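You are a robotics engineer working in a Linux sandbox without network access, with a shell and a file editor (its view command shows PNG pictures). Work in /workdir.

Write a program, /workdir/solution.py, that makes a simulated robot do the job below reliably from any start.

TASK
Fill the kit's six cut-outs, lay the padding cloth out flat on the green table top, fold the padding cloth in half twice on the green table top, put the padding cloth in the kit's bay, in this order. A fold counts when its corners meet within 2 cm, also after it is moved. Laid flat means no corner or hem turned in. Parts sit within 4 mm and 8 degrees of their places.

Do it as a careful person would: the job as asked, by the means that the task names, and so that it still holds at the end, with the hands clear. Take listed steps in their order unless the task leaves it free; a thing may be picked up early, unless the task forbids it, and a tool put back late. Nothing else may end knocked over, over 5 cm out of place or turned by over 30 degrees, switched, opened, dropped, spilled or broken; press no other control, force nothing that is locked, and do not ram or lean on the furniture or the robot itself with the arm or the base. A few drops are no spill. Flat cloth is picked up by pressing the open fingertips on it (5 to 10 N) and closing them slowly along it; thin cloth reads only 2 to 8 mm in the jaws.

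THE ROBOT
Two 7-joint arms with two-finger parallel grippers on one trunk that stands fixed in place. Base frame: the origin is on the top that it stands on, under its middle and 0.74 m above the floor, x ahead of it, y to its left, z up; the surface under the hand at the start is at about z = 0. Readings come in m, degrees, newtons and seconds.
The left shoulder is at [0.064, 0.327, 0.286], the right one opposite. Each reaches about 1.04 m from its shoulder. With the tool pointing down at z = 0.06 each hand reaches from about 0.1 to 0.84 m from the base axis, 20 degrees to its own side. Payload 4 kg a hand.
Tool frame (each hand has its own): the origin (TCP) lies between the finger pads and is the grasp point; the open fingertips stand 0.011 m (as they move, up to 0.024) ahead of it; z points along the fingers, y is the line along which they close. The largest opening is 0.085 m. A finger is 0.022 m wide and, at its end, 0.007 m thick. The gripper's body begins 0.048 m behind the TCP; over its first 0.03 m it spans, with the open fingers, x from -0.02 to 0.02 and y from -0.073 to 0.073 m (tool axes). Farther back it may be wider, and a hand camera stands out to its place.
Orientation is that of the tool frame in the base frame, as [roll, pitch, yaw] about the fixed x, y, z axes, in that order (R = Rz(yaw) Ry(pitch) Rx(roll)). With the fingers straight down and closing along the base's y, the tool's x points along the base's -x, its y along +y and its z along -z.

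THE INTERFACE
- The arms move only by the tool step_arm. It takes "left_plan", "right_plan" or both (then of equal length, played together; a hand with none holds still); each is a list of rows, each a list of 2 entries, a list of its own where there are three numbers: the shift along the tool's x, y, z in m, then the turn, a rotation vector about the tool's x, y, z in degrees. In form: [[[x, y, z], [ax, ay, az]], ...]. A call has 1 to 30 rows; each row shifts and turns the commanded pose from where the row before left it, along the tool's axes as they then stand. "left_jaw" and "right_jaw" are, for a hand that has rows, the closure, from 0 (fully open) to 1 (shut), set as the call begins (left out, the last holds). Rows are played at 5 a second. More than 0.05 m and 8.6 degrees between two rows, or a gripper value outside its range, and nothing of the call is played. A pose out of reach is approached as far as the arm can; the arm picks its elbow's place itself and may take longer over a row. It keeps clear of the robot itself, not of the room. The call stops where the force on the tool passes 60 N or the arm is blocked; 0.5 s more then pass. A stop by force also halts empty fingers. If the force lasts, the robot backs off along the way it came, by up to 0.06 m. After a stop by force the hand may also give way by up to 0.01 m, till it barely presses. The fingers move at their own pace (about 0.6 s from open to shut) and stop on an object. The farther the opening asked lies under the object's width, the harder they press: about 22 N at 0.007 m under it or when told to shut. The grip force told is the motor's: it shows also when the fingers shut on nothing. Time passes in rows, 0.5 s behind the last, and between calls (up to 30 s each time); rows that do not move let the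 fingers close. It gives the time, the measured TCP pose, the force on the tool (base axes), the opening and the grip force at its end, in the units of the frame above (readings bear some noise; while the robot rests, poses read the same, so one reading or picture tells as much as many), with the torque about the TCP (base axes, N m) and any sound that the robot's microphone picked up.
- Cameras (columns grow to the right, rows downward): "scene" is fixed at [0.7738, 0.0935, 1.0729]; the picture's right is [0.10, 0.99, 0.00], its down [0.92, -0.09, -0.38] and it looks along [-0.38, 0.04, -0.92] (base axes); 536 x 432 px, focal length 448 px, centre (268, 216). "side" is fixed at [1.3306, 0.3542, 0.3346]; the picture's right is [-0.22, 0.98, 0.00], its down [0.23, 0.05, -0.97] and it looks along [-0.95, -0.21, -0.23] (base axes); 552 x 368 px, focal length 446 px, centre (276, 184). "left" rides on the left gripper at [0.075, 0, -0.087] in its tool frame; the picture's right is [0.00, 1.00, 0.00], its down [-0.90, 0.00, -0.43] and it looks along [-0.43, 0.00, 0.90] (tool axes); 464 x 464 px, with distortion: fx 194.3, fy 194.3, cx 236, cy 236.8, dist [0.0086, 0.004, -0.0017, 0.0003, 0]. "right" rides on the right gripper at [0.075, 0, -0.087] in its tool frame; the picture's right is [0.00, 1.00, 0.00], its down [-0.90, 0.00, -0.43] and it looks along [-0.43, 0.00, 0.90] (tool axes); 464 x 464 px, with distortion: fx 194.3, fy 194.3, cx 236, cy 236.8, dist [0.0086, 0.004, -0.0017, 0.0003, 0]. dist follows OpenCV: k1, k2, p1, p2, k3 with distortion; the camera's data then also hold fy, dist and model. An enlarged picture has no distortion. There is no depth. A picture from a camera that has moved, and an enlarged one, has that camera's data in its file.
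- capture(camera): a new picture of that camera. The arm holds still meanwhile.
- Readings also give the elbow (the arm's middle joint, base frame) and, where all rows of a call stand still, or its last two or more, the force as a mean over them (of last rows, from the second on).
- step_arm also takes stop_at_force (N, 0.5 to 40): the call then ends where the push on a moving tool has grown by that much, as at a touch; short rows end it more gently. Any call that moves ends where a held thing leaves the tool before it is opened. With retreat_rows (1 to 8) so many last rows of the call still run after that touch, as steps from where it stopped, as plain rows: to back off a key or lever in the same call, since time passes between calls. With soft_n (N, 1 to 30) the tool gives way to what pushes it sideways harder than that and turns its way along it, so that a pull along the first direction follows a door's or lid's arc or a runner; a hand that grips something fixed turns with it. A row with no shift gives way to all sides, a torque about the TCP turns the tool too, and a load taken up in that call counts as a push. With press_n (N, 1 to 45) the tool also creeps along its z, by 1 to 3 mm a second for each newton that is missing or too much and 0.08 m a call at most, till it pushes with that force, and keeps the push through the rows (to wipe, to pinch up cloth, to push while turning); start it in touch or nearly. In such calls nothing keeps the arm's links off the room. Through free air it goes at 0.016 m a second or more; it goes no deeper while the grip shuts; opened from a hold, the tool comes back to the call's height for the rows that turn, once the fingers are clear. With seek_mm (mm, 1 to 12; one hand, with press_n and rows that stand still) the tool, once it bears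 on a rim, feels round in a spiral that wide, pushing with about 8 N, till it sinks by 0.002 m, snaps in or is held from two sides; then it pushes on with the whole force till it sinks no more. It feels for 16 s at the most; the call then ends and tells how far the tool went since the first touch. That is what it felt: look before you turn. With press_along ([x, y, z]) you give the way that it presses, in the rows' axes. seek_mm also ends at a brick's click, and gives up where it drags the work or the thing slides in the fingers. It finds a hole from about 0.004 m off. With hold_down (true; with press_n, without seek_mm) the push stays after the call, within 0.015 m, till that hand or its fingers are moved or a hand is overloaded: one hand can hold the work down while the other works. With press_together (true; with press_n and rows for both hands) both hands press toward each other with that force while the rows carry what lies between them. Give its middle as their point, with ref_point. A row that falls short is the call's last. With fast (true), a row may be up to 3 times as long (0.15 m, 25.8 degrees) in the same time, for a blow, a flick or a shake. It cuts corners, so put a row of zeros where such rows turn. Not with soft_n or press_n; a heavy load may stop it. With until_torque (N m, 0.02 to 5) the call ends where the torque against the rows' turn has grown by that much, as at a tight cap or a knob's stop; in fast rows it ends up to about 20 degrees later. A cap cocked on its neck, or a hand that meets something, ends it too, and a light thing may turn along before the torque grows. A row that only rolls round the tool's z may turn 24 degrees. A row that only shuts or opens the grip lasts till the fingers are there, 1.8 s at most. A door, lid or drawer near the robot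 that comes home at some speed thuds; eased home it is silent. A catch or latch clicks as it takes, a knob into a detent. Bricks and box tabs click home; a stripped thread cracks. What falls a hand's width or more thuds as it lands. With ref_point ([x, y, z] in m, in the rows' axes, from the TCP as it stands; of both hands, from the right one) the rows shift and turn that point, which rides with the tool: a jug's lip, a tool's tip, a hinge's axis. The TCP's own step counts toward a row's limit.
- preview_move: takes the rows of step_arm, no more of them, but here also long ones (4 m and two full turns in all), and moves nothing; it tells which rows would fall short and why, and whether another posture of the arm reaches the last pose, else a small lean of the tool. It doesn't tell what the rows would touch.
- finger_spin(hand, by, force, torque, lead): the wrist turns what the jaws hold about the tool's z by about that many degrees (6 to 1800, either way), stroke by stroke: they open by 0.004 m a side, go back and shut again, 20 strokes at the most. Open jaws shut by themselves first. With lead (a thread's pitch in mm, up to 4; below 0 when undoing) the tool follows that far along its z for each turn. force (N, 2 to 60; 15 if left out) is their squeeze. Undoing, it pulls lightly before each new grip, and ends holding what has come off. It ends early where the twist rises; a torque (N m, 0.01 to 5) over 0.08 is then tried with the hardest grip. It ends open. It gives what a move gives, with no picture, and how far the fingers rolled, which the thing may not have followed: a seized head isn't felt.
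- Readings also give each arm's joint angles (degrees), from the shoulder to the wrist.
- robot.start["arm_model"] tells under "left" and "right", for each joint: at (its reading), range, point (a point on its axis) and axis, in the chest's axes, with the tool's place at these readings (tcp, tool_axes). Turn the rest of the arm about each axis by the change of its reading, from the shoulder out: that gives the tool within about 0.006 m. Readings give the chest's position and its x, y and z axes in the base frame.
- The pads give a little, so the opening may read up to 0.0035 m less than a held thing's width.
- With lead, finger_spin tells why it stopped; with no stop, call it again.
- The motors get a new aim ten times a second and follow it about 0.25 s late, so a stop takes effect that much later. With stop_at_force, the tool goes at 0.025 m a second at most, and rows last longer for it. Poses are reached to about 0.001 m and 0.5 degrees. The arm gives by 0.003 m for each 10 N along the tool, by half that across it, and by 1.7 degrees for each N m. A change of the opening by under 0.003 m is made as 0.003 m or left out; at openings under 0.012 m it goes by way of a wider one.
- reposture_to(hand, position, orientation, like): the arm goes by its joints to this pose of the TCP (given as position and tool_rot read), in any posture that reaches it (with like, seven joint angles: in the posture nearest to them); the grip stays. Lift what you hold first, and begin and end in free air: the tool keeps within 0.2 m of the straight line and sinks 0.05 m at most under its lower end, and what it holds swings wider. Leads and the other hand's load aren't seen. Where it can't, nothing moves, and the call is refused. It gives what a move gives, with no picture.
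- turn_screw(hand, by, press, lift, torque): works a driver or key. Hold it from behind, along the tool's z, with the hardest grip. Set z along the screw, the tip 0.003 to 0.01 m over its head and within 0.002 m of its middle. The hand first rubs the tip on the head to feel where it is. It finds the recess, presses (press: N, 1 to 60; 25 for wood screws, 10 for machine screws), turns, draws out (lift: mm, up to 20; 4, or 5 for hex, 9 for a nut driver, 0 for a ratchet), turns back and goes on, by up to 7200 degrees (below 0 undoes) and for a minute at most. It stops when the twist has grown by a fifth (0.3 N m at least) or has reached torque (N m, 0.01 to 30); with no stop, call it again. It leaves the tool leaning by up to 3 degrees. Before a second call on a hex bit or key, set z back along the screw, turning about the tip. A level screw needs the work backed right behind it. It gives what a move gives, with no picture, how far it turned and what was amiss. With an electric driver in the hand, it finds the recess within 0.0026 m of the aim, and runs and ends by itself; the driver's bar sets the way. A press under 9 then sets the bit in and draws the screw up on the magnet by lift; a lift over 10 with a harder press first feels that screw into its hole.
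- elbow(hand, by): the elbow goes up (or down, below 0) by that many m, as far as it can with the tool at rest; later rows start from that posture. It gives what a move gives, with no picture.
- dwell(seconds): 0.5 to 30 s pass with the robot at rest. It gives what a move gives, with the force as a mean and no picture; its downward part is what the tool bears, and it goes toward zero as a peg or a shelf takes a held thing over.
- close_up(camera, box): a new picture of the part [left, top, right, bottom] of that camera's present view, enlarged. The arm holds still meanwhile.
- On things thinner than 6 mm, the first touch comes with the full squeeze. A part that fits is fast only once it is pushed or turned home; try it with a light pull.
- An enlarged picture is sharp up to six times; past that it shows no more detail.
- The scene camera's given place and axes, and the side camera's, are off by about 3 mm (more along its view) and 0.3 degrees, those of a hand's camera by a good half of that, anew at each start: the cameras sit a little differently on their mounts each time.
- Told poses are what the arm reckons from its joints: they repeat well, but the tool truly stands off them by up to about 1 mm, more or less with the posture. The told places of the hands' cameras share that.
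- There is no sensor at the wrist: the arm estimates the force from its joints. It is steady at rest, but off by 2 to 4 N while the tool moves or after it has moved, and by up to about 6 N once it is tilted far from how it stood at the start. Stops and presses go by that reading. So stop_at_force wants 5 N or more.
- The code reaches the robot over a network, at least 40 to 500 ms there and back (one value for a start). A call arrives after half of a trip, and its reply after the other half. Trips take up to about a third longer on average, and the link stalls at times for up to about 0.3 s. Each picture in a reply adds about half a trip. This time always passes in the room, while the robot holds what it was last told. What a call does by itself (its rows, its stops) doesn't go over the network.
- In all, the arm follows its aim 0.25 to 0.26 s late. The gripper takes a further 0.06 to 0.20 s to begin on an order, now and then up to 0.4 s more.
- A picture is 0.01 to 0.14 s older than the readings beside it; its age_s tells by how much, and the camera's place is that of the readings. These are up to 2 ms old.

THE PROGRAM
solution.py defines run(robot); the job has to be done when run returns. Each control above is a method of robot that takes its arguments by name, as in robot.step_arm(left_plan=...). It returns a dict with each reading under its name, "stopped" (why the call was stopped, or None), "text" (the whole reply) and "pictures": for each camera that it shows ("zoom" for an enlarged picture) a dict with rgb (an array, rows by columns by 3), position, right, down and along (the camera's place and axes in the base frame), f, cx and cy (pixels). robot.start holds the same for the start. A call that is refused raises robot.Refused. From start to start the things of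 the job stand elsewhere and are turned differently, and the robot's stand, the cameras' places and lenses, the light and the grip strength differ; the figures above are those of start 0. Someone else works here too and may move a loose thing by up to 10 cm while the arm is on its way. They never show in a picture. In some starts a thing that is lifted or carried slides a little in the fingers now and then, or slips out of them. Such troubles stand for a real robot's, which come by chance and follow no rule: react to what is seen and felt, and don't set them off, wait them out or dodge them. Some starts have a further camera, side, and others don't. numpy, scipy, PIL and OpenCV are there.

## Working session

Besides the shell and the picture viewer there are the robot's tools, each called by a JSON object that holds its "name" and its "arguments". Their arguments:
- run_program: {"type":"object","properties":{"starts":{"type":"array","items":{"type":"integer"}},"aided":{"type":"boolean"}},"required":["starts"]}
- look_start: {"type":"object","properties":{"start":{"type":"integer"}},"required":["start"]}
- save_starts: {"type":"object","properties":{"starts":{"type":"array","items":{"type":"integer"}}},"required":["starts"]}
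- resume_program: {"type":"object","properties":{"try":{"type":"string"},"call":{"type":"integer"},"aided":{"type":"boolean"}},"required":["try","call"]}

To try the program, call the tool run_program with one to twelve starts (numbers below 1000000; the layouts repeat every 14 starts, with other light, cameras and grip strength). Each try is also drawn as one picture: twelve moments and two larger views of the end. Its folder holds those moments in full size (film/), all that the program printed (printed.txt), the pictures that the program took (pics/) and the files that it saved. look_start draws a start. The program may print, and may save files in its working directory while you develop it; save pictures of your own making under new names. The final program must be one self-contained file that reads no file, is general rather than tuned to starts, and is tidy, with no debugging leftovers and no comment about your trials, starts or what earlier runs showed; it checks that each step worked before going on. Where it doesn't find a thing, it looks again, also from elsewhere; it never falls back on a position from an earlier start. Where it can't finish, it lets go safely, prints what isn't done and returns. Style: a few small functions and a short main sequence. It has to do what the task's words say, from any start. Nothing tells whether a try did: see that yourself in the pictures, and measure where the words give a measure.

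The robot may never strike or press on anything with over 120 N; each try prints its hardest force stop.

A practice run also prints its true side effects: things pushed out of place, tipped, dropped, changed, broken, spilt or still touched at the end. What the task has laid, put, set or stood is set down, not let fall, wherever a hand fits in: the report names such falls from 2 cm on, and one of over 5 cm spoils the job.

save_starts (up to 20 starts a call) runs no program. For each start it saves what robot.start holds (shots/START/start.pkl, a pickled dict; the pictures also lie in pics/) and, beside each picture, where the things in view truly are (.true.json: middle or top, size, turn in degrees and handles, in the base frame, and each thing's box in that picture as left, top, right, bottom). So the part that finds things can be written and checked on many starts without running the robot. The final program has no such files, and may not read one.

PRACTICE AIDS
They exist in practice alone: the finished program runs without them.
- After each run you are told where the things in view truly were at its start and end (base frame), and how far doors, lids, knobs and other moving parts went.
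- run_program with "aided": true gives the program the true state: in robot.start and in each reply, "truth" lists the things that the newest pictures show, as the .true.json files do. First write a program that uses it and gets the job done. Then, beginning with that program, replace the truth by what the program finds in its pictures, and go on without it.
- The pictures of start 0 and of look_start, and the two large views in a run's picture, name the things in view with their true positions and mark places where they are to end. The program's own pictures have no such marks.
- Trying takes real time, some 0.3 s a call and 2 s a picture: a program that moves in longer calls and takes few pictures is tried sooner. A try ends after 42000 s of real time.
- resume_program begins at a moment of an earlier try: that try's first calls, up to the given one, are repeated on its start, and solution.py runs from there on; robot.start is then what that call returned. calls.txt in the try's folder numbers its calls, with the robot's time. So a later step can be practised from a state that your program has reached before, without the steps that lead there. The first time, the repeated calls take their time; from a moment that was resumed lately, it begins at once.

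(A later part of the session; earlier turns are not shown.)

```bash
cd /workdir; cat src/c_kit.py src/d_fill.py
```

```text
# ---------------------------------------------------------------- the kit and its parts

def circle(radius):
    return radius * unit(np.arange(0, 360, 10)).T


def box(x0, x1, y0, y1):
    return np.array([[x0, y0], [x1, y0], [x1, y1], [x0, y1]])


def angle_shape(size, thickness):
    low, high, inner = -size / 2, size / 2, thickness - size / 2
    return np.array([[low, low], [high, low], [high, inner], [inner, inner], [inner, high], [low, high]])


def plate_edges():
    """The outer sides and the ends of a buckle's two side plates."""
    sides = [((0.017 * s, y), (s, 0)) for s in (1, -1) for y in np.linspace(-0.02, 0.02, 13)]
    ends = [((x * s, 0.024 * e), (0, e))
            for s in (1, -1) for e in (1, -1) for x in (0.0149, 0.0153, 0.0157)]
    return tuple(np.array(column, float) for column in zip(*sides + ends))


Place = namedtuple("Place", "xy yaw")
Kind = namedtuple("Kind", "name colour drawing edges top foot width grip_z grasps hole slot")
COIL = Kind(
    name="coil", colour="orange", drawing=[(circle(0.027), 1), (circle(0.004), 0)],
    edges=edge_samples(circle(0.004)), top=0.025, foot=0.025, width=0.055, grip_z=0.029,
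    grasps=[Place((0, 0), 90), Place((0, 0), 270)], hole=circle(0.0287), slot=-0.0664)
BUCKLE = Kind(
    name="buckle", colour="grey",
    drawing=[(box(-0.017, 0.017, -0.023, 0.023), 0.7), (box(-0.013, 0.013, -0.011, 0.017), -0.5),
             (box(-0.013, 0.013, -0.017, -0.011), -1.5)],
    edges=plate_edges(), top=0.016, foot=0.004, width=0.034, grip_z=0.031,
    grasps=[Place((0, 0), 90), Place((0, 0), 270)], hole=box(-0.018, 0.018, -0.025, 0.025), slot=0.0065)
GUARD = Kind(
    name="guard", colour="red", drawing=[(angle_shape(0.04, 0.005), 1)],
    edges=edge_samples(angle_shape(0.04, 0.005)), top=0.035, foot=0.0, width=0.005, grip_z=0.0375,
    grasps=[Place((-0.0175, 0.005), 90), Place((-0.0175, 0.005), 270),
            Place((0.005, -0.0175), 0), Place((0.005, -0.0175), 180)],
    hole=angle_shape(0.042, 0.007), slot=0.0752)
KINDS = (COIL, BUCKLE, GUARD)
ROWS = (-0.1405, -0.0718)
TRAY, BAY = box(-0.115, 0.115, -0.185, 0.185), box(-0.108, 0.108, -0.027, 0.179)
FOAM_TOP, HOLE_FLOOR, BAY_FLOOR, CARRY_Z = 0.024, 0.016, 0.004, 0.096
VIEWS = (Pose((0.52, 0.14), 0.33, 180), Pose((0.42, 0.02), 0.3, 90), Pose((0.53, 0.42), 0.35, 215),
         Pose((0.5, 0.2), 0.3, 270), Pose((0.38, -0.12), 0.3, 150), Pose((0.68, 0.3), 0.3, 150))


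def views(rig):
    """Yields pictures of the table from one viewpoint after another."""
    for view in VIEWS:
        pose = rig.pose("left")
        outside = shoulder("left") - max(reach("left", pose.xy), 0.4) * unit(easy_yaw("left", pose.xy))
        rig.go("left", Pose(pose.xy, max(pose.z, 0.13)), Pose(outside, max(pose.z, 0.16)), view, gap=0.0)
        if rig.balance("left"):
            yield rig.picture("left")


def find_tray(rig):
    """The tray's place, from its grey foam with the cut-outs and the blue bay beside that."""
    drawing = [(TRAY, 1), (BAY, -1)] + [(kind.hole + (kind.slot, row), 0) for kind in KINDS for row in ROWS]
    for picture in views(rig):
        plan = Plan(picture, (0.45, 0.3), 0.6, 0.003, FOAM_TOP)
        score, xy, yaw = next(plan.matches(1.0 * plan.mask("grey") - plan.mask("blue"), drawing, range(0, 360, 3)))
        dev.log("tray", score, xy, yaw)  #dev
        if score > 0.62:
            return Place(xy, yaw)
    raise Failed("the kit's tray was not found")


def clearance(tray, xy):
    """How far outside the tray a place is; below zero inside it."""
    return max(abs(turned(xy - tray.xy, -tray.yaw)) - TRAY.max(0))


def ground(tray, xy):
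    """The height of what a loose part would stand on at a place."""
    if clearance(tray, xy) > 0:
        return 0.0
    return FOAM_TOP if turned(xy - tray.xy, -tray.yaw)[1] < -0.028 else BAY_FLOOR


def slot_place(tray, kind, row):
    return Place(tray.xy + turned((kind.slot, row), tray.yaw), tray.yaw)


def part_matches(plan, kind, step):
    feature = np.clip(plan.light, -1.5, 0.7) if kind is BUCKLE else plan.mask(kind.colour)
    return plan.matches(feature, kind.drawing, [0] if kind is COIL else range(0, 360, step))


def spot_parts(picture, kind, tray):
    """Yields the score and rough place of whatever looks like a loose part of a kind."""
    plan = Plan(picture, (0.4, 0.15), 0.5, 0.002, kind.top * 0.8)
    table = plan.mask("green") | plan.mask("yellow")
    foreign = np.any([plan.mask(each) for each in ("orange", "red", "yellow") if each != kind.colour], 0)
    for score, xy, _ in itertools.islice(part_matches(plan, kind, 15), 25):
        distance = length(plan.xy - xy)
        core, ring = distance < 0.02, abs(distance - 0.048) < 0.012
        if score < 0.35 or table[core].mean() > 0.8 or kind is BUCKLE and foreign[core].mean() > 0.12:
            continue
        if xy[0] < 0.04 or length(xy) < 0.1:
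            continue
        if clearance(tray, xy) < 0:
            yield score - (0.5 if ground(tray, xy) == FOAM_TOP or kind is BUCKLE else 0), xy
        elif table[ring].mean() > 0.5:
            yield score, xy


def loose_parts(rig, kind, tray, stray):
    """Yields places to try for a loose part, each with its picture; doubtful ones come last."""
    doubtful = []
    for picture in views(rig):
        if stray is not None:
            yield stray, picture
            stray = None
        for score, xy in spot_parts(picture, kind, tray):
            if score > 0.55:
                yield xy, picture
            else:
                doubtful.append((score, xy, picture))
    for _, xy, picture in sorted(doubtful, key=lambda spot: -spot[0])[:10]:
        yield xy, picture


def free_spot(picture, near):
    """A bare place on the table that both hands get to."""
    plan = Plan(picture, (0.4, 0.1), 0.4, 0.004)
    bare = cv2.morphologyEx(plan.mask("green").astype(np.uint8), cv2.MORPH_CLOSE, plan.disc(0.004))
    room = cv2.distanceTransform(bare, cv2.DIST_L2, 5) * plan.cell
    room *= (abs(reach("left", plan.xy) - 0.48) < 0.13) & (abs(reach("right", plan.xy) - 0.5) < 0.17)
    if room.max() < 0.045:
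        raise Failed("there is no bare place on the table to set a part down")
    merit = np.minimum(room, 0.07) - 0.03 * length(plan.xy - near)
    return plan.xy.reshape(-1, 2)[merit.argmax()]


def measure_part(picture, kind, guess, radius, base):
    """The exact place of an upright part near a guess, or None."""
    score, xy, yaw = next(part_matches(Plan(picture, guess, radius, 0.001, base + kind.top), kind, 4))
    xy, yaw, share = fit_edges(picture, kind.edges, xy, yaw, base + kind.top, base + kind.foot, 0.35)
    measure_part.dbg = score, share  #dev
    if kind is BUCKLE:  # the black gap beside the cam tells its two ends apart
        across = np.linspace((-0.009, -0.0145), (0.009, -0.0145), 9)
        ends = picture.colours(raised(xy + turned([across, -across], yaw), base + kind.top))
        yaw += 180 * (ends[0].mean() > ends[1].mean())
    return Place(xy, yaw) if score > 0.4 and share > 0.55 and score + share > 1.15 else None


def measure_hole(picture, kind, guess, radius):
    """An empty cut-out's exact place, or None."""
    plan = Plan(picture, guess.xy, radius, 0.001, FOAM_TOP)
    score, xy, yaw = next(plan.matches(plan.light, [(kind.hole, -1)], guess.yaw + np.arange(-6, 7, 2)))
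    xy, yaw, share = fit_edges(picture, edge_samples(kind.hole), xy, yaw, FOAM_TOP, FOAM_TOP, 0.1)
    measure_hole.dbg = score, share  #dev
    return Place(xy, guess.yaw if kind is COIL else yaw) if score > 0.6 and share > 0.5 else None


# ---------------------------------------------------------------- filling the cut-outs

CARRY_STEP = 0.018


def opening(kind):
    return kind.width + 0.02


def choose_grasp(rig, hand, picture, kind, part, base, slot):
    """The grasp with most room for fingers and wrist: TCP pose, grasp, whether cloth is in its way."""
    plan = Plan(picture, part.xy, 0.06, 0.001, base + 0.012)
    own = plan.grown(plan.within(part.xy + turned(kind.drawing[0][0], part.yaw)), 0.008)
    clutter, cloth = plan.seen & ~own & ~plan.mask("green"), plan.mask("yellow")
    cloth = cv2.morphologyEx(cloth.astype(np.uint8), cv2.MORPH_OPEN, plan.disc(0.002)) > 0
    span = opening(kind) / 2 + 0.009
    options = []
    for yaw, grasp in itertools.product(range(0, 180, 15) if kind is COIL else [part.yaw], kind.grasps):
        xy = part.xy + turned(grasp.xy, yaw)
        pose = Pose(xy, base + kind.grip_z, fitting_yaw(hand, xy, yaw + grasp.yaw))
        swept = plan.within(xy + turned(box(-0.014, 0.014, -span, span), pose.yaw))
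        cost = clutter[swept].sum() / 20 + cloth[swept].sum() / 2 + strain(hand, xy, pose.yaw)
        cost += abs(pose.yaw - rig.pose(hand).yaw) / 150
        cost += strain(hand, slot.xy, fitting_yaw(hand, slot.xy, slot.yaw + grasp.yaw)) if hand == "left" else 0
        options.append((cost, pose, grasp, cloth[swept].sum() > 20))
    options.sort(key=lambda option: option[0])
    near_body = min(reach(each, part.xy) for each in SIDE) < 0.24 or length(part.xy) < 0.22
    for _, pose, grasp, covered in options[:8]:
        if not near_body or rig.can({hand: [pose._replace(z=CARRY_Z), pose]}):
            return pose, grasp, covered
    raise Failed(f"a {kind.name} lies where the hand cannot get at it")


def study(rig, hand, kind, xy, base, slot):
    """Looks at a part until the hand has measured it from the yaw at which it will take it."""
    yaw, radius = fitting_yaw(hand, xy, rig.pose(hand).yaw), 0.08
    yaw = np.clip(yaw, easy_yaw(hand, xy) - 60, easy_yaw(hand, xy) + 60)
    for _ in range(5):
        picture = rig.look(hand, raised(xy, base + kind.top), yaw, radius)
        part = measure_part(picture, kind, xy, radius, base)
        dev.log("  study", hand, kind.name, xy, yaw, part, measure_part.dbg); dev.keep("part", name=kind.name, c=xy)  #dev
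        if part is None:
            return None
        pose, grasp, covered = choose_grasp(rig, hand, picture, kind, part, base, slot)
        if radius < 0.08 and length(part.xy - xy) < 0.005 and (abs(pose.yaw - yaw) < 16 or hand == "right"):
            break
        xy, yaw, radius = part.xy, pose.yaw if hand == "left" else yaw, 0.058
    return part, pose, grasp, covered


def take(rig, hand, kind, part, pose, base):
    """Takes a part up; gives how far along the fingers' width it sits off the TCP, or None."""
    rig.go(hand, pose._replace(z=rig.pose(hand).z), pose._replace(z=base + kind.top + 0.038), gap=opening(kind))
    again = measure_part(rig.picture(hand, raised(part.xy, base + kind.top), 0.06), kind, part.xy, 0.06, base)
    dev.log("  again", None if again is None else (again.xy - part.xy) * 1000, measure_part.dbg); dev.keep("again", name=kind.name, c=part.xy)  #dev
    if again and length(again.xy - part.xy) > 0.008:
        return None
    if rig.go(hand, pose, step=0.005, stop_at_force=8):
        along = (pose.xy - rig.pose(hand).xy) @ unit(pose.yaw)
        rig.grip([hand], 0)
        dev.log("  grip", rig.gap(hand), along * 1000, dev.inhand(rig, hand))  #dev
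        if abs(rig.gap(hand) - kind.width) < 0.0035 and rig.rise([hand], CARRY_Z + base):
            return along
    rig.grip([hand], opening(kind))
    rig.rise([hand], CARRY_Z + base)
    return None


def holds(rig, hand, kind):
    return abs(rig.gap(hand) - kind.width) < 0.0035


def set_down(rig, hand, kind, xy):
    """Stands the held part on a bare place of the table."""
    yaw = np.clip(rig.pose(hand).yaw, easy_yaw(hand, xy) - 120, easy_yaw(hand, xy) + 120)
    rig.travel(hand, Pose(xy, rig.pose(hand).z, yaw), Pose(xy, kind.grip_z + 0.02), step=CARRY_STEP)
    if holds(rig, hand, kind):
        rig.go(hand, Pose(xy, kind.grip_z - 0.002), step=0.004, stop_at_force=6)
    rig.grip([hand], opening(kind))
    rig.rise([hand], CARRY_Z)


def calibrate(rig, tray):
    """Sees one cut-out from two opposite yaws: half the difference is the left camera's own error."""
    slot = slot_place(tray, COIL, ROWS[0])
    yaws = easy_yaw("left", slot.xy) + np.array([-90, 90])
    holes = [measure_hole(rig.look("left", raised(slot.xy, FOAM_TOP), yaw, 0.058), COIL, slot, 0.058)
             for yaw in yaws]
    if all(holes):
        rig.bias["left"] += turned(holes[0].xy - holes[1].xy, -yaws[0]) / 2
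    dev.log("bias", rig.bias["left"] * 1000)  #dev


def fetch(rig, tray, kind, slot, stray):
    """Tries to get a loose part into the left hand; gives the grasp, its offset and a bare place."""
    for xy, picture in loose_parts(rig, kind, tray, stray):
        spare, base = free_spot(picture, xy), ground(tray, xy)
        hand = "left" if reach("left", xy) > 0.275 else "right"
        if hand == "right":
            rig.park("left", np.clip(easy_yaw("left", xy) - 125, 20, 55))
            rig.go("right", Pose(spare, 0.3, 200), gap=0.0)
            rig.balance("right")
        found = study(rig, hand, kind, xy, base, slot)
        if found and xy is not stray and min(length(found[0].xy - slot_place(tray, kind, row).xy) for row in ROWS) < 0.01:
            found = None
        if found:
            part, pose, grasp, covered = found
            if covered: dev.log("COVERED")  #dev
            along = take(rig, hand, kind, part, pose, base)
            if along is not None and hand == "left" and base < FOAM_TOP:
                return grasp, along, spare
            if along is not None:
                set_down(rig, hand, kind, spare)
        if hand == "right":
            rig.park(hand)
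        if found:
            return None
    raise Failed(f"no loose {kind.name} was found")


def find_hole(rig, kind, grasp, slots):
    """The first empty one of some cut-outs, seen from the yaw at which the part will go in."""
    for slot in slots:
        yaw = fitting_yaw("left", slot.xy, slot.yaw + grasp.yaw)
        picture = rig.look("left", raised(slot.xy, FOAM_TOP), yaw, 0.058, step=CARRY_STEP)
        hole = measure_hole(picture, kind, slot, 0.058)
        dev.log("  hole", None if hole is None else ((hole.xy - slot.xy) * 1000, hole.yaw), measure_hole.dbg); dev.keep("hole", name=kind.name, c=slot.xy)  #dev
        if hole:
            return hole
    return None


def insert(rig, kind, grasp, along, hole):
    """Touches the held part down at and round a cut-out until it sinks below the rim, and lets go."""
    yaw = fitting_yaw("left", hole.xy, hole.yaw + grasp.yaw)
    seat = Pose(hole.xy + turned(grasp.xy, hole.yaw) - along * unit(yaw), HOLE_FLOOR + kind.grip_z, yaw)
    clear = seat.z + 0.018
    rig.go("left", seat._replace(z=CARRY_Z), seat._replace(z=clear), step=CARRY_STEP)
    rings = [*0.0013 * unit(np.arange(0, 360, 60)).T, *0.0025 * unit(np.arange(20, 380, 45)).T]
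    rim, sunk = seat.z + FOAM_TOP - HOLE_FLOOR, False
    for offset in [(0, 0), (0, 0.004), (0, 0), *rings, (0, 0)]:
        if sunk or not holds(rig, "left", kind):
            break
        spot = seat._replace(xy=seat.xy + turned(offset, yaw))
        rig.go("left", rig.pose("left")._replace(z=clear), spot._replace(z=clear))
        dev.log("  above", turned(rig.pose("left").xy - seat.xy, -yaw) * 1000, rig.pose("left").yaw - yaw, dev.inhand(rig, "left"))  #dev
        rig.go("left", spot._replace(z=seat.z - 0.003), step=0.0013, stop_at_force=6)
        sunk, rim = rig.pose("left").z < rim - 0.0055, max(rim, rig.pose("left").z)
        dev.log("  TAP", np.array(offset) * 1000, (rig.pose("left").z - seat.z) * 1000)  #dev
    if sunk:
        rig.grip(["left"], kind.width + 0.012)
    rig.rise(["left"], CARRY_Z + 0.01)
    return sunk


def fill(rig, tray, kind, rows):
    """Puts a loose part into the first empty cut-out for its kind; gives the tray's place."""
    stray = None
    for _ in range(8):
        slots = [slot_place(tray, kind, row) for row in rows]
        held, stray = fetch(rig, tray, kind, slots[0], stray), None
        if not held:
            continue
        grasp, along, spare = held
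        hole = find_hole(rig, kind, grasp, slots)
        sunk = hole and holds(rig, "left", kind) and insert(rig, kind, grasp, along, hole)
        if not sunk and holds(rig, "left", kind):
            set_down(rig, "left", kind, spare)
        elif hole:
            picture = rig.look("left", raised(hole.xy, HOLE_FLOOR + kind.top), rig.pose("left").yaw, 0.055)
            part = measure_part(picture, kind, hole.xy, 0.055, HOLE_FLOOR)
            dev.log("  seated", None if part is None else (turned(part.xy - hole.xy, -hole.yaw) * 1000, wrap(part.yaw - hole.yaw)), measure_part.dbg, dev.nearest(hole.xy)); dev.keep("seated", name=kind.name, c=hole.xy)  #dev
            if part and sunk and length(part.xy - hole.xy) < 0.0038:
                return tray
            stray = part and part.xy
        tray = find_tray(rig)
    raise Failed(f"a {kind.name} could not be seated")
```

```bash
cd /workdir; cat src/e_shape.py src/f_hands.py
```

```text
# ---------------------------------------------------------------- seeing the cloth

CLOTH, SPACING = 0.314, 0.002
Corner = namedtuple("Corner", "tip behind ahead angle index")
Work = namedtuple("Work", "xy yaw edge tray")


def trace(picture, centre, half):
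    """The largest patch of cloth in a picture, as evenly spaced points counter-clockwise round it."""
    plan = Plan(picture, centre, half, 0.001 if half < 0.35 else 0.002, 0.002)
    cloth = cv2.morphologyEx(plan.mask("yellow").astype(np.uint8), cv2.MORPH_OPEN, plan.disc(0.002))
    for blob in plan.blobs(cloth, 0.006)[:5]:
        border = plan.grown(blob, 0.012) & ~blob
        if blob.sum() * plan.cell ** 2 < 0.003 or (plan.mask("green") | plan.mask("blue"))[border].mean() < 0.25:
            continue
        column, row = max(cv2.findContours(blob.astype(np.uint8), 0, 1)[0], key=len)[::-1, 0].T
        ring = plan.xy[row, column]
        ring = np.mean([np.roll(ring, shift, 0) for shift in (-1, 0, 1)], 0)
        run = np.r_[0, np.cumsum(length(np.diff(ring, axis=0)))]
        return np.array([np.interp(np.arange(0, run[-1], SPACING), run, each) for each in ring.T]).T
    return None


def area(outline):
    return cross(outline, np.roll(outline, -1, 0)).sum() / 2


def middle(outline):
    return np.array(cv2.minEnclosingCircle(outline.astype(np.float32) * 1000)[0]) / 1000


def fit_line(points):
    """A point on the line through some points, and its direction from the first to the last."""
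    dx, dy, x, y = cv2.fitLine(np.float32(points) * 1000, cv2.DIST_HUBER, 0, 0.01, 0.001).ravel()
    way = np.array([dx, dy], float)
    return np.array([x, y], float) / 1000, way * np.sign(way @ (points[-1] - points[0]))


def meet(first, second):
    return first[0] + first[1] * cross(second[0] - first[0], second[1]) / cross(first[1], second[1])


def corners(outline):
    """The outline's pointed places, each with the directions of the edges that leave it."""
    behind, ahead = np.roll(outline, 12, 0) - outline, np.roll(outline, -12, 0) - outline
    angles = (heading(behind.T) - heading(ahead.T)) % 360
    found = []
    for index in np.flatnonzero(angles < 135):
        if angles[index] == np.roll(angles, 8 - index)[:17].min():
            lines = [fit_line(outline[(index + way * np.arange(4, 21)) % len(outline)]) for way in (-1, 1)]
            angle = (heading(lines[0][1]) - heading(lines[1][1])) % 360
            if 20 < angle < 140:
                tip = meet(*lines) if length(meet(*lines) - outline[index]) < 0.008 else outline[index]
                found.append(Corner(tip, lines[0][1], lines[1][1], angle, index))
    return found


def inward(corner):
    return unit(heading(corner.behind + corner.ahead))


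def frame(outline):
    """The four corners, counter-clockwise, where the outline's four main sides would meet."""
    points = cv2.boxPoints(cv2.minAreaRect(np.float32(outline) * 1000)).astype(float) / 1000
    for _ in range(2):
        marks = np.sort([length(outline - point).argmin() for point in points])
        sides = np.split(np.roll(outline, -marks[0], 0), marks[1:] - marks[0])
        if min(map(len, sides)) < 10:
            break
        lines = [fit_line(side) for side in sides]
        points = np.array([meet(lines[i - 1], lines[i]) for i in range(4)])
    return points


def tips(outline):
    """The outline's outermost points towards the corners of its frame."""
    square = frame(outline)
    return outline[np.argmax(outline @ (square - square.mean(0)).T, 0)]


def sides(points):
    return length(np.roll(points, -1, 0) - points)


def facing_first(points, way):
    """The four corners rolled round so that the first two are those of the side that faces a way."""
    leading = max(range(4), key=lambda i: unit(heading(points[(i + 1) % 4] - points[i]) - 90) @ unit(way))
    return np.roll(points, -leading, 0)


def view_cloth(rig, hand, near, radius=0.27, turn=0):
    """The cloth's outline as a hand's camera sees it from above a place."""
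    yaw = easy_yaw(hand, near) + turn
    picture = rig.look(hand, raised(near, 0), yaw, radius, above=1.45 * radius, aside=0.1 * radius)
    outline = trace(picture, near, radius + 0.02)
    dev.keep("cloth", c=near, half=radius + 0.02, outline=outline, green=rig.green.get(hand), hand=hand, bias=rig.bias[hand])  #dev
    return outline


def survey(rig, near, radius=0.27):
    """Clears the view and gives the cloth's outline, looking for it elsewhere if need be."""
    rig.park("right")
    rig.park("left")
    rig.grip(SIDE, 0)
    elsewhere = (trace(picture, (0.35, 0.1), 0.6) for picture in views(rig))
    for _ in range(8):
        over = shoulder("left") - np.clip(reach("left", near), 0.25, 0.62) * unit(easy_yaw("left", near))
        over[0] = max(over[0], 0.2)
        outline = view_cloth(rig, "left", over, radius)
        if outline is None:
            outline = next((each for each in elsewhere if each is not None), None)
            if outline is None:
                break
        elif length(outline - over).max() < radius - 0.02 or radius > 0.25 and length(middle(outline) - near) < 0.015:
            return outline
        near, radius = middle(outline), 0.27
    raise Failed("the cloth was not found")


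def work_place(rig, tray):
    """Where the open cloth has most room, the way along which it is laid there, and the table's edge nearby."""
    way = wrap(tray.yaw, 10, 90)
    wanted, free = 0.355 * unit(way / 3.5), False
    for turn in (-45, 45):
        picture = rig.look("left", raised(wanted, 0), easy_yaw("left", wanted) + turn, 0.6, above=0.38)
        plan = Plan(picture, wanted, 0.4, 0.004)
        free |= plan.mask("green") | plan.mask("yellow")
    taken = ~plan.blobs(free, 0.03)[0]
    square = plan.within(wanted + turned(box(-CLOTH, CLOTH, -CLOTH, CLOTH) / 2, way))
    room = cv2.distanceTransform(1 - cv2.dilate(np.uint8(taken), np.uint8(square)), cv2.DIST_L2, 5) * plan.cell
    merit = np.minimum(room, 0.045) - 0.4 * length(plan.xy - wanted)
    dev.save("room.png", np.dstack([taken * 255, room * 3000, square * 100])[::-1])  #dev
    xy = plan.xy.reshape(-1, 2)[merit.argmax()]
    out, along = np.moveaxis(turned(plan.xy - xy, 90 - tray.yaw), -1, 0)
    rim = np.median([out[~taken & (abs(along - lane) < 0.004)].max() for lane in np.linspace(-0.15, 0.1, 7)])
    return Work(xy, way, Place(xy + turned((rim, -0.045), tray.yaw - 90), tray.yaw + 90), tray)


# ---------------------------------------------------------------- handling the cloth

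PINCH, TOUCH_Z, LAID_Z, HOVER_Z, PRESS_GAP = 0.044, 0.027, 0.032, 0.11, 0.014

# Hanging cloth meets the table while the hands glide from the height top to the height bottom,
# on a run so long that its lower edge trails out and is not tucked under.
Glide = namedtuple("Glide", "top bottom run")


def stance(rig, grips, turn=0, goal=None):
    """Poses for some (place, closing direction) pairs, easy on the wrists there and after a turn."""
    options = []
    for flips in itertools.product((90, -90), repeat=len(grips)):
        poses = {hand: Pose(xy, TOUCH_Z, fitting_yaw(hand, xy, closing + flip))
                 for (hand, (xy, closing)), flip in zip(grips.items(), flips)}
        cost = sum(strain(hand, xy, yaw) + strain(hand, xy if goal is None else goal, yaw + turn)
                   for hand, (xy, _, yaw, _) in poses.items())
        if len(poses) == 2:
            cameras = [xy - CAMERA[0] * unit(yaw) for xy, _, yaw, _ in poses.values()]
            cost += np.interp(length(cameras[0] - cameras[1]), (0.08, 0.11, 0.25), (500, 2, 0))
        options.append((cost, poses))
    return min(options, key=lambda option: option[0])[1]


def share_out(*grips):
    """Gives two (place, closing direction) pairs to the hands that are nearest to them."""
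    return min(({"left": left, "right": right} for left, right in (grips, grips[::-1])),
               key=lambda option: sum(reach(hand, grip[0]) ** 2 for hand, grip in option.items()))


def come_down(rig, poses, gap):
    """Brings the fingertips just over the table; tells whether all hands got there."""
    centre = np.mean([pose.xy for pose in poses.values()], 0)
    for hand, pose in poses.items():
        aside = (len(poses) - 1) * max(0.11 - length(pose.xy - centre), 0) * unit(heading(pose.xy - centre))
        rig.rise([hand], HOVER_Z)
        rig.travel(hand, Pose(pose.xy + aside, (rig.pose(hand).z + HOVER_Z) / 2, pose.yaw), gap=gap)
    return (rig.move({hand: [pose._replace(z=HOVER_Z), pose._replace(z=pose.z + 0.035)] for hand, pose in poses.items()})
            and rig.move({hand: [pose] for hand, pose in poses.items()}, step=0.015))


def holding(rig, hands):
    return all(0.001 < rig.gap(hand) < 0.016 for hand in hands)


def gather(rig, hands, width, steps, force):
    """Presses the open fingertips on the cloth and closes them slowly along it."""
    rig.grip(hands, width, rows=5, press_n=force)
    dev.log("  pressed", [(h, rig.pose(h).z, rig.force(h)[2], rig.pose(h).tilt) for h in hands])  #dev
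    for gap in np.linspace(width, 0.005, steps + 1)[1:]:
        rig.grip(hands, gap, rows=2, press_n=force)
    rig.move({hand: [rig.pose(hand)._replace(z=rig.pose(hand).z + 0.0022)] for hand in hands})
    rig.grip(hands, 0, rows=2)
    dev.log("  pinched", [(h, rig.gap(h), rig.reading[h + "_grasp_force"], rig.pose(h).z, rig.pose(h).xy, rig.pose(h).yaw) for h in hands])  #dev


def pinch(rig, poses, width=PINCH, steps=3):
    """Takes hold of lying cloth, trying again with a hand that gets none; tells whether all hands have it."""
    if not come_down(rig, poses, width):
        return False
    empty = list(poses)
    for force in (8, 10):
        gather(rig, empty, width, steps, force)
        empty = [hand for hand in poses if not holding(rig, [hand])]
        if not empty:
            dev.cl("pinched")  #dev
            return True
        rig.rise(empty, TOUCH_Z + 0.012)
        rig.move({hand: [poses[hand]] for hand in empty}, step=0.003, gap=width)
    return False


def apart(rig, span, z):
    """The moves that bring the two hands to a span and a height."""
    line, centre = (rig.pose("left").xy + sign * rig.pose("right").xy for sign in (-1, 1))
    return {hand: [Pose((centre + side * span * unit(heading(line))) / 2, z)] for hand, side in SIDE.items()}


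def hand_span(rig):
    return length(rig.pose("left").xy - rig.pose("right").xy)


def let_go(rig, work):
    """Lowers whatever cloth the hands hold to the table, opens them and takes them clear of it and each other."""
    hands = [hand for hand in SIDE if holding(rig, [hand])]
    if hands and min(rig.pose(hand).z for hand in hands) > 0.06:
        if hand_span(rig) > 0.4 and len(hands) == 1:
            rig.park(OTHER[hands[0]])
        together = SIDE if hand_span(rig) < 0.4 else hands
        carry(rig, together, [(work.xy, rig.pose(hands[0]).z, 0), (work.xy, 0.05, 0)], step=0.02)
    shut = [hand for hand in SIDE if rig.gap(hand) < 0.017 and rig.pose(hand).z < 0.25]
    if shut:
        rig.grip(shut, 0.03)
    rig.rise(SIDE, HOVER_Z, step=0.02)
    if hand_span(rig) < 0.22:
        rig.move(apart(rig, 0.24, HOVER_Z + 0.02))


def carry(rig, hands, stops, **options):
    """Moves hands as one through some (place, height, turn) stops; tells whether they got there with the cloth."""
    held = {hand: rig.pose(hand) for hand in hands}
    centre = np.mean([pose.xy for pose in held.values()], 0)
    paths = {hand: [Pose(xy + turned(pose.xy - centre, turn), z, pose.yaw + turn) for xy, z, turn in stops]
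             for hand, pose in held.items()}
    rig.move(paths, **options)
    return holding(rig, hands) and all(length(rig.pose(hand).xy - paths[hand][-1].xy) < 0.04 for hand in hands)


def hang(rig, goal, high, turn):
    """Lifts the cloth with both hands till it hangs, and turns it on its way to a place."""
    centre, z = (rig.pose("left").xy + rig.pose("right").xy) / 2, rig.pose("left").z
    early = min(0.3, 0.25 * high / length(goal - centre))
    stops = [(centre + (goal - centre) * early * share, max(high * share, z), 0) for share in (0.5, 1)]
    stops += [(centre + (goal - centre) * (early + (1 - early) * share), high, turn * share) for share in (0.25, 0.5, 0.75, 1)]
    done = carry(rig, SIDE, stops, step=0.01 + high / 18, settle=4)
    dev.log("  gaps", [rig.gap(h) for h in SIDE]); dev.cl("hang"); dev.peek(rig, "side", high)  #dev
    return done


def lay(rig, turn, end, glide):
    """Hangs the held cloth, turns it, and draws it down flat up to a place."""
    way = unit(end.yaw)
    low = end.xy - 0.95 * (glide.bottom - LAID_Z) * way
    draw = [(low - glide.run * way, glide.top, 0), (low, glide.bottom, 0), (end.xy - 0.01 * way, LAID_Z + 0.012, 0), (end.xy, LAID_Z, 0)]
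    done = hang(rig, draw[0][0], glide.top + 0.02, turn) and carry(rig, SIDE, draw, step=0.03, settle=1)
    dev.cl("laid")  #dev
    return done
```

```bash
cd /workdir; cat src/g_spread.py src/h_fold.py; cat dev/build.sh dev/x7.py dev/x16.py dev/xm.py dev/last.sh dev/sm.sh
```

```text
# ---------------------------------------------------------------- laying the cloth out flat

def tip_pose(hand, corner, over=False):
    """The pose that pinches a corner; drawn out from there, the cloth turns over or it doesn't."""
    xy = corner.tip + 0.03 * inward(corner)
    return Pose(xy, TOUCH_Z, fitting_yaw(hand, xy, heading(inward(corner)) + 180 * (not over)))


def take_up(rig, work, outline, misses):
    """Pinches a point of the heaped cloth that sticks out; gives the hand that has it, or None."""
    options = []
    for corner, hand, over in itertools.product(corners(outline), SIDE, (True, False)):
        pose = tip_pose(hand, corner, over)
        room = min(length(pose.xy), *(reach(each, pose.xy) for each in SIDE), 0.12 + clearance(work.tray, pose.xy))
        cost = abs(corner.angle - 85) / 40 - 25 * length(corner.tip - outline.mean(0)) + 30 * max(0.17 - room, 0)
        cost += 3 * abs(reach(hand, pose.xy) - 0.45) + strain(hand, pose.xy, pose.yaw) / 2 - 2 * over
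        cost += 3 * sum(length(pose.xy - miss) < 0.03 for miss in misses)
        if 0.24 < reach(hand, pose.xy) < 0.72:
            options.append((cost, hand, pose))
    if not options:
        raise Failed("the cloth lies where no hand gets at it")
    _, hand, pose = min(options, key=lambda option: option[0])
    rig.park(OTHER[hand])
    dev.log("take", hand, pose.xy, pose.yaw, dev.which(pose.xy))  #dev
    if pinch(rig, {hand: pose}):
        return hand
    misses.append(pose.xy)
    return None


def draw_out(rig, work, hand):
    """Hangs the cloth from one hand and draws it along the table; gives the corner that trails."""
    lane, yaw = np.array([0, SIDE[hand]]), 180 - 90 * SIDE[hand]
    centre = work.xy * (0.96, 0.6)
    rig.go(hand, Pose(rig.pose(hand).xy, 0.14), step=0.025)
    if not holding(rig, [hand]):
        return None
    rig.travel(hand, Pose(centre, 0.42, yaw), Pose(centre - 0.265 * lane, 0.44, yaw), step=0.035, settle=5)
    dev.log("  gap", rig.gap(hand)); dev.cl("hang"); dev.peek(rig, "side")  #dev
    if holding(rig, [hand]):
        course = (-0.26, 0.415), (0.005, 0.29), (0.245, 0.06), (0.26, 0.045)
        rig.go(hand, *[Pose(centre + along * lane, z) for along, z in course], step=0.03)
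    dev.cl("drawn")  #dev
    if not holding(rig, [hand]):
        return None
    outline = view_cloth(rig, OTHER[hand], centre - 0.05 * lane, 0.2, SIDE[hand] * 45)
    found = [] if outline is None else corners(outline)
    return max(found, key=lambda corner: length(corner.tip - rig.pose(hand).xy), default=None)


def tauten(rig, longest):
    """Lifts the cloth between the hands and draws it straight, with a little slack; tells whether both still have it."""
    rig.move(apart(rig, min(hand_span(rig) - 0.02, longest), 0.1), step=0.02, settle=1)
    if holding(rig, SIDE) and hand_span(rig) < longest - 0.01 and not rig.move(apart(rig, longest, 0.1), step=0.004, stop_at_force=7):
        rig.move(apart(rig, hand_span(rig) - 0.008, 0.1))
    dev.log("  span", hand_span(rig))  #dev
    return holding(rig, SIDE)


def unfurl(rig, work, outline, misses):
    """Lays the cloth down hanging from a corner and a far hem, which leaves a whole hem free."""
    hand = take_up(rig, work, outline, misses)
    for enough in (0.35, 0.32, 0.29):
        corner = hand and draw_out(rig, work, hand)
        if not corner:
            return
        other, held = OTHER[hand], rig.pose(hand).xy
        dev.log("trailing", corner.tip, corner.angle, length(corner.tip - held), dev.which(corner.tip), [wrap(heading(w) - heading(held - corner.tip)) for w in (corner.behind, corner.ahead)])  #dev
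        if length(corner.tip - held) > enough:
            xy = corner.tip + 0.062 * min(corner.behind, corner.ahead, key=lambda way: way[0])
            xy += 0.02 * unit(heading(held - xy))
            if pinch(rig, stance(rig, {other: (xy, heading(held - xy) + 90)})) and tauten(rig, 0.33):
                line = rig.pose("left").xy - rig.pose("right").xy
                lay(rig, wrap(90 - heading(line)), Place(np.array([work.xy[0] - 0.08, 0.02]), 180), Glide(0.3, 0.26, 0.08))
            return
        let_go(rig, work)
        rig.park(hand)
        hand = other if pinch(rig, {other: tip_pose(other, corner)}) else None


def free_hem(outline, facing):
    """How unlike a whole hem the likeliest edge is, and its two corners; one that faces a way is preferred."""
    options = []
    for first, second in itertools.permutations(corners(outline), 2):
        chord = second.tip - first.tip
        between = np.roll(outline, -first.index, 0)[:(second.index - first.index) % len(outline)]
        if 0.24 < length(chord) < 0.33 and len(between) * SPACING < 0.42:
            bends = [abs(wrap(heading(way) - heading(chord))) for way in (first.ahead, -second.behind)]
            cost = (abs(first.angle - 90) + abs(second.angle - 90) + sum(bends) / 2) / 40
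            cost += abs(length(chord) - 0.305) / 0.03 + abs(cross(between - first.tip, chord)).max() / 0.025
            cost += (1 - unit(heading(chord) - 90) @ facing) / 2
            options.append((cost, first, second))
    return min(options, key=lambda option: option[0], default=(np.inf, None, None))


def lay_open(rig, work, first, second):
    """Takes the cloth up by the two corners of a hem and lays it down open; gives the way its far hem faces."""
    grips = share_out(*[(corner.tip + 0.017 * (corner.ahead + corner.behind), heading(along))
                        for corner, along in ((first, first.ahead), (second, second.behind))])
    facing = heading(second.tip - first.tip) - 90
    turn = wrap(work.yaw + 90 - heading(grips["left"][0] - grips["right"][0]))
    way = work.yaw + 180 * (abs(wrap(facing + turn - work.yaw)) > 90)
    dev.log("hem", first.tip, second.tip, first.angle, second.angle, dev.which(first.tip), dev.which(second.tip), "way", way, "turn", turn)  #dev
    end = Place(work.xy + (CLOTH / 2 - 0.017) * unit(way), way)
    if (pinch(rig, stance(rig, grips, turn, work.xy), 0.042) and tauten(rig, CLOTH - 0.045)
            and lay(rig, turn, end, Glide(0.305, 0.245, 0.12))):
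        rig.grip(SIDE, 0, rows=4, press_n=4)
        wider = {hand: [Pose(rig.pose(hand).xy + 0.026 * SIDE[hand] * unit(work.yaw + 90), rig.pose(hand).z)] for hand in SIDE}
        rig.move(wider, step=0.01, gap=0.052, press_n=4)
        rig.rise(SIDE, HOVER_Z, step=0.02)
    return -unit(way)


def brush_corner(rig, tip, centre):
    """Holds the cloth down with one hand while the other brushes a curled corner outward."""
    out = unit(heading(tip - centre))
    start, anchor = tip - 0.065 * out, centre - 0.06 * out
    poses = stance(rig, share_out((start, heading(out)), (anchor, heading(out))))
    hand = min(SIDE, key=lambda each: length(poses[each].xy - start))
    poses[hand] = poses[hand]._replace(z=TOUCH_Z + 0.002)
    if come_down(rig, poses, PRESS_GAP):
        rig.grip([OTHER[hand]], PRESS_GAP, rows=4, press_n=4, hold_down=True)
        rig.go(hand, Pose(tip + 0.012 * out, poses[hand].z), step=0.008)
    dev.cl("brushed")  #dev
    rig.rise([hand], HOVER_Z, step=0.02)
    rig.rise(SIDE, HOVER_Z, step=0.02)


def stretch_hem(rig, first, second):
    """Presses on the two ends of a hem and draws them apart."""
    along = heading(second - first)
    inset = turned([(0.017, 0.015), (-0.017, 0.015)], along)
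    poses = stance(rig, share_out((first + inset[0], along), (second + inset[1], along)))
    by = max(CLOTH - length(second - first), 0) + 0.012
    if come_down(rig, poses, PRESS_GAP):
        rig.grip(SIDE, PRESS_GAP, rows=4, press_n=4)
        rig.move({hand: [Pose(pose.xy + by / 2 * unit(heading(pose.xy - poses[OTHER[hand]].xy)), rig.pose(hand).z)]
                  for hand, pose in poses.items()}, step=0.004, settle=1, press_n=4)
    rig.rise(SIDE, 0.06, step=0.012)
    dev.cl("stretched %.0f" % (by * 1000))  #dev


def smooth(rig, work, outline):
    """Takes curls and bumps out of the open cloth; gives its outline and whether it then lies flat."""
    stretched, brushed = {}, []
    while area(outline) > 0.84 * CLOTH ** 2:
        square, ends = (facing_first(points, work.yaw) for points in (frame(outline), tips(outline)))
        missing, hems = length(square - ends), sides(ends)
        dev.log("frame", np.round(sides(square) * 1000), np.round(length(square[:2] - square[2:]) * 1000), "hems", np.round(hems * 1000), "missing", np.round(missing * 1000))  #dev
        slack = [i for i in np.argsort(hems) if stretched.get(i, 0) + 0.004 < hems[i] < CLOTH - 0.006]
        worst = missing.argmax()
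        if missing[worst] > 0.018:
            if missing[worst] > 0.07 or worst in brushed:
                break
            brushed.append(worst)
            brush_corner(rig, square[worst], square.mean(0))
        elif slack and all(hems[i] > CLOTH - 0.02 or i in slack for i in stretched):
            stretched[slack[0]] = hems[slack[0]]
            stretch_hem(rig, ends[slack[0]], ends[(slack[0] + 1) % 4])
        else:
            return outline, hems.min() > CLOTH - 0.015
        outline = survey(rig, middle(outline))
        dev.cl("survey area %.2f" % (area(outline) / CLOTH ** 2))  #dev
    return outline, False


def spread(rig, work):
    """Opens the cloth out flat and square on the table; gives its corners."""
    misses, facing = [], unit(0) / 2
    for attempt in range(dev.TRIES):
        outline = survey(rig, work.xy)
        dev.cl("SURVEY %d area %.2f" % (attempt, area(outline) / CLOTH ** 2))  #dev
        outline, flat = smooth(rig, work, outline)
        if flat:
            return frame(outline)
        cost, first, second = free_hem(outline, facing)
        dev.log("hem cost", cost)  #dev
        if cost < 3.5 and area(outline) > 0.38 * CLOTH ** 2:
            facing = lay_open(rig, work, first, second)
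        else:
            unfurl(rig, work, outline, misses)
            facing = unit(0) / 2
        let_go(rig, work)
    raise Failed("the cloth could not be laid out flat")


# ---------------------------------------------------------------- folding and packing

FOLD_PINCH, LEAD = 0.048, CLOTH / 4 - 0.006


def slip_off(rig, hands, way):
    """Lets a laid fold out of the jaws without pushing its top layer back."""
    poses = {hand: rig.pose(hand) for hand in hands}
    rig.move({hand: [Pose(pose.xy + 0.006 * unit(way), pose.z)] for hand, pose in poses.items()}, gap=0.018, settle=3)
    rig.move({hand: [Pose(pose.xy + 0.016 * unit(way), pose.z + 0.04)] for hand, pose in poses.items()}, step=0.01)
    dev.cl("released")  #dev


def track(start, end):
    """Where the folded edge goes, and how far it has turned, as the cloth's middle follows a smooth curve."""
    pull, t = length(end.xy - start.xy) / 3, np.linspace(0, 1, 13)[:, None]
    knots = start.xy, start.xy + pull * unit(start.yaw), end.xy - pull * unit(end.yaw), end.xy
    points = sum(ways * t ** i * (1 - t) ** (3 - i) * knot for i, (ways, knot) in enumerate(zip((1, 3, 3, 1), knots)))
    yaws = [*heading(np.gradient(points, axis=0).T)[1:-1], end.yaw]
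    return [(xy + LEAD * unit(yaw), wrap(yaw - start.yaw)) for xy, yaw in zip(points[1:], yaws)]


def fold(rig, work, points, inset, end):
    """Lifts the cloth by its middle line, so that the halves hang together, and draws it up over the table's edge."""
    a, b, c, d = points
    centre, edge = points.mean(0), work.edge
    line = wrap(heading(b + c - a - d), edge.yaw - 45, 180)
    offset = (length(b + c - a - d) / 4 - inset) * unit(line)
    turn, beyond = edge.yaw - 90 - line, edge.xy - 0.03 * unit(edge.yaw)
    poses = stance(rig, {hand: (centre + side * offset, line + 90) for hand, side in SIDE.items()}, turn, edge.xy)
    dev.log("fold at", centre, line, turn, dev.foldcheck(centre, line))  #dev
    stops = [(beyond, 0.05, 0)] + [(xy, 0.05, by) for xy, by in track(edge, end)]
    stops[-1] = stops[-1][0], LAID_Z, stops[-1][2]
    if pinch(rig, poses, FOLD_PINCH, 6) and hang(rig, beyond, 0.2, turn) and carry(rig, SIDE, stops, step=0.015, settle=1):
        dev.cl("laid"); dev.peek(rig, "side", 0.12)  #dev
        slip_off(rig, SIDE, end.yaw)
    let_go(rig, work)


def pack(rig, work, points):
    """Takes the folded cloth by its last fold and draws it along the table and over the bay's wall."""
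    tray, (a, b, _, _) = work.tray, points
    facing, way = heading(b - a) - 90, unit(tray.yaw)
    xy, wall = (a + b) / 2 - 0.008 * unit(facing), tray.xy + turned((-0.115, BAY.mean(0)[1]), tray.yaw)
    turn = wrap(tray.yaw - facing)
    course = track(Place(xy - LEAD * unit(facing), facing), Place(wall + 0.03 * way, tray.yaw)) + [(wall + 0.187 * way, turn)]
    heights = (-0.09, -0.025, 0.03, 0.11, 0.187), (0.048, 0.09, 0.09, 0.065, BAY_FLOOR + LAID_Z + 0.003)
    stops = [(place, np.interp((place - wall) @ way, *heights), by) for place, by in course]
    rig.park("right")
    if pinch(rig, stance(rig, {"left": (xy, facing)}, turn, wall), FOLD_PINCH, 6) and carry(rig, ["left"], stops, step=0.015, settle=1):
        dev.cl("in"); dev.peek(rig, "side", 0.15)  #dev
        slip_off(rig, ["left"], tray.yaw)
    let_go(rig, work)
#!/bin/bash
# build.sh MAIN : library parts + a main file, with dev hooks
cd /workdir; { echo "import sys; sys.path.insert(0,'/workdir/dev'); import dev"; cat src/[a-y]_*.py; } > dev/S.py
cat dev/S.py $1 > solution.py; python3 -m py_compile solution.py

def parts(rig,tray):
    calibrate(rig,tray)
    for kind in KINDS:
        for rows in (ROWS,ROWS[::-1]):
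            dev.log('FILL',kind.name,rows[0])
            try: tray=fill(rig,tray,kind,rows)
            except Failed as e: dev.log('FAILED',e); rig.grip(SIDE,0.06); rig.park('left'); rig.park('right')
    return tray
def run(robot):
    rig=Rig(robot); dev.RESUMED[0]=robot.start['time']>1; rig.park('right'); rig.park('left')
    V=int(abs(robot.start['right_position'][2])*1e4)
    try:
        tray=find_tray(rig); dev.YAW[0]=wrap(tray.yaw,10,90)
        if not dev.RESUMED[0]: tray=parts(rig,tray)
        rig.park('left'); dev.log('CLOTH calls',dev.N,'real',dev.time.time()-dev.T0)
        work=work_place(rig,tray); dev.log('work',work[:2],'variant',V%2)
        F=spread(rig,work); dev.log('FLAT calls',dev.N); dev.cl('FLAT')
        def meas(tag,near,r):
            o=survey(rig,near,r); F=frame(o); dev.cl(tag); dev.result(tag); R=cv2.minAreaRect(np.float32(o)*1000)
            dev.log('frame',np.round(sides(F)*1000),'rect',np.round(R[1]),'missing',[round(1000*length(o-q).min()) for q in F],'calls',dev.N)
            if max(R[1])>(340 if tag=='fold1' else 190) or min(R[1])>190: raise Failed('bad '+tag)
            return F
        fold(rig,work,F,work.yaw,1); F=meas('fold1',F.mean(0)+0.02*unit(work.yaw),0.24)
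        fold(rig,work,F,work.yaw+90,2); F=meas('fold2',F.mean(0)+0.02*unit(work.yaw+90),0.2)
        pack(rig,work,F,work.yaw+90,V%2); F=meas('bay',tray.xy+turned(BAY.mean(0),tray.yaw),0.2); rig.park('left')
    except Failed as e: dev.log('FAILED',e)
    dev.log('real',dev.time.time()-dev.T0)

def meas(rig,tag,near,r):
    o=survey(rig,near,r); F=frame(o); dev.cl(tag); dev.result(tag); R=cv2.minAreaRect(np.float32(o)*1000)
    dev.log('frame',np.round(sides(F)*1000),'rect',np.round(R[1]),'missing',[round(1000*length(o-q).min()) for q in F],'calls',dev.N)
    return F
def run(robot):
    rig=Rig(robot); dev.RESUMED[0]=True; dev.YAW[0]=45
    tray=Place(np.array([0.594,0.311]),45); rig.park('right'); rig.park('left'); work=work_place(rig,tray); dev.log(work, turned(work.edge.xy,-45))
    F=meas(rig,'flat',work.xy,0.27); edge=work.edge
    end=Place(work.xy,(edge.yaw+20)//90*90)
    fold(rig,work,facing_first(F,edge.yaw),0.021,end)
    F=meas(rig,'fold1',end.xy,0.22)
    way=end.yaw+90; end=Place(edge.xy+0.13*unit(edge.yaw),edge.yaw)
    fold(rig,work,facing_first(F,way),0.014,end)
    F=meas(rig,'fold2',end.xy,0.17)
    pack(rig,work,facing_first(F,end.yaw)); F=meas(rig,'bay',tray.xy+turned(BAY.mean(0),tray.yaw),0.17)

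def meas(rig,tag,near,r):
    o=survey(rig,near,r); F=frame(o); dev.cl(tag); dev.result(tag); R=cv2.minAreaRect(np.float32(o)*1000)
    dev.log('frame',np.round(sides(F)*1000),'rect',np.round(R[1]),'missing',[round(1000*length(o-q).min()) for q in F],'calls',dev.N)
    return F
#!/bin/bash
d=$(ls -d /workdir/runs/* | tail -1); echo $d; cat $d/log.txt | cut -c1-220; tail -1 $d/calls.txt; date
#!/bin/bash
# sm.sh RUN [pattern] : compact summary of the cloth stage
for d in $(ls -d /workdir/runs/$1_* | sort -t t -k3 -n); do echo "== $(basename $d) $(tail -1 $d/calls.txt) $(tail -1 $d/printed.txt | cut -c1-150)"; grep -E "${2:-FAILED|CLOTH|SURVEY|RESULT|short|stopped|FLAT|real}" $d/log.txt | sed -E 's/(\([-0-9]+ [-0-9]+ [-0-9]+\) ){4}//' | cut -c1-${3:-130}; done
```

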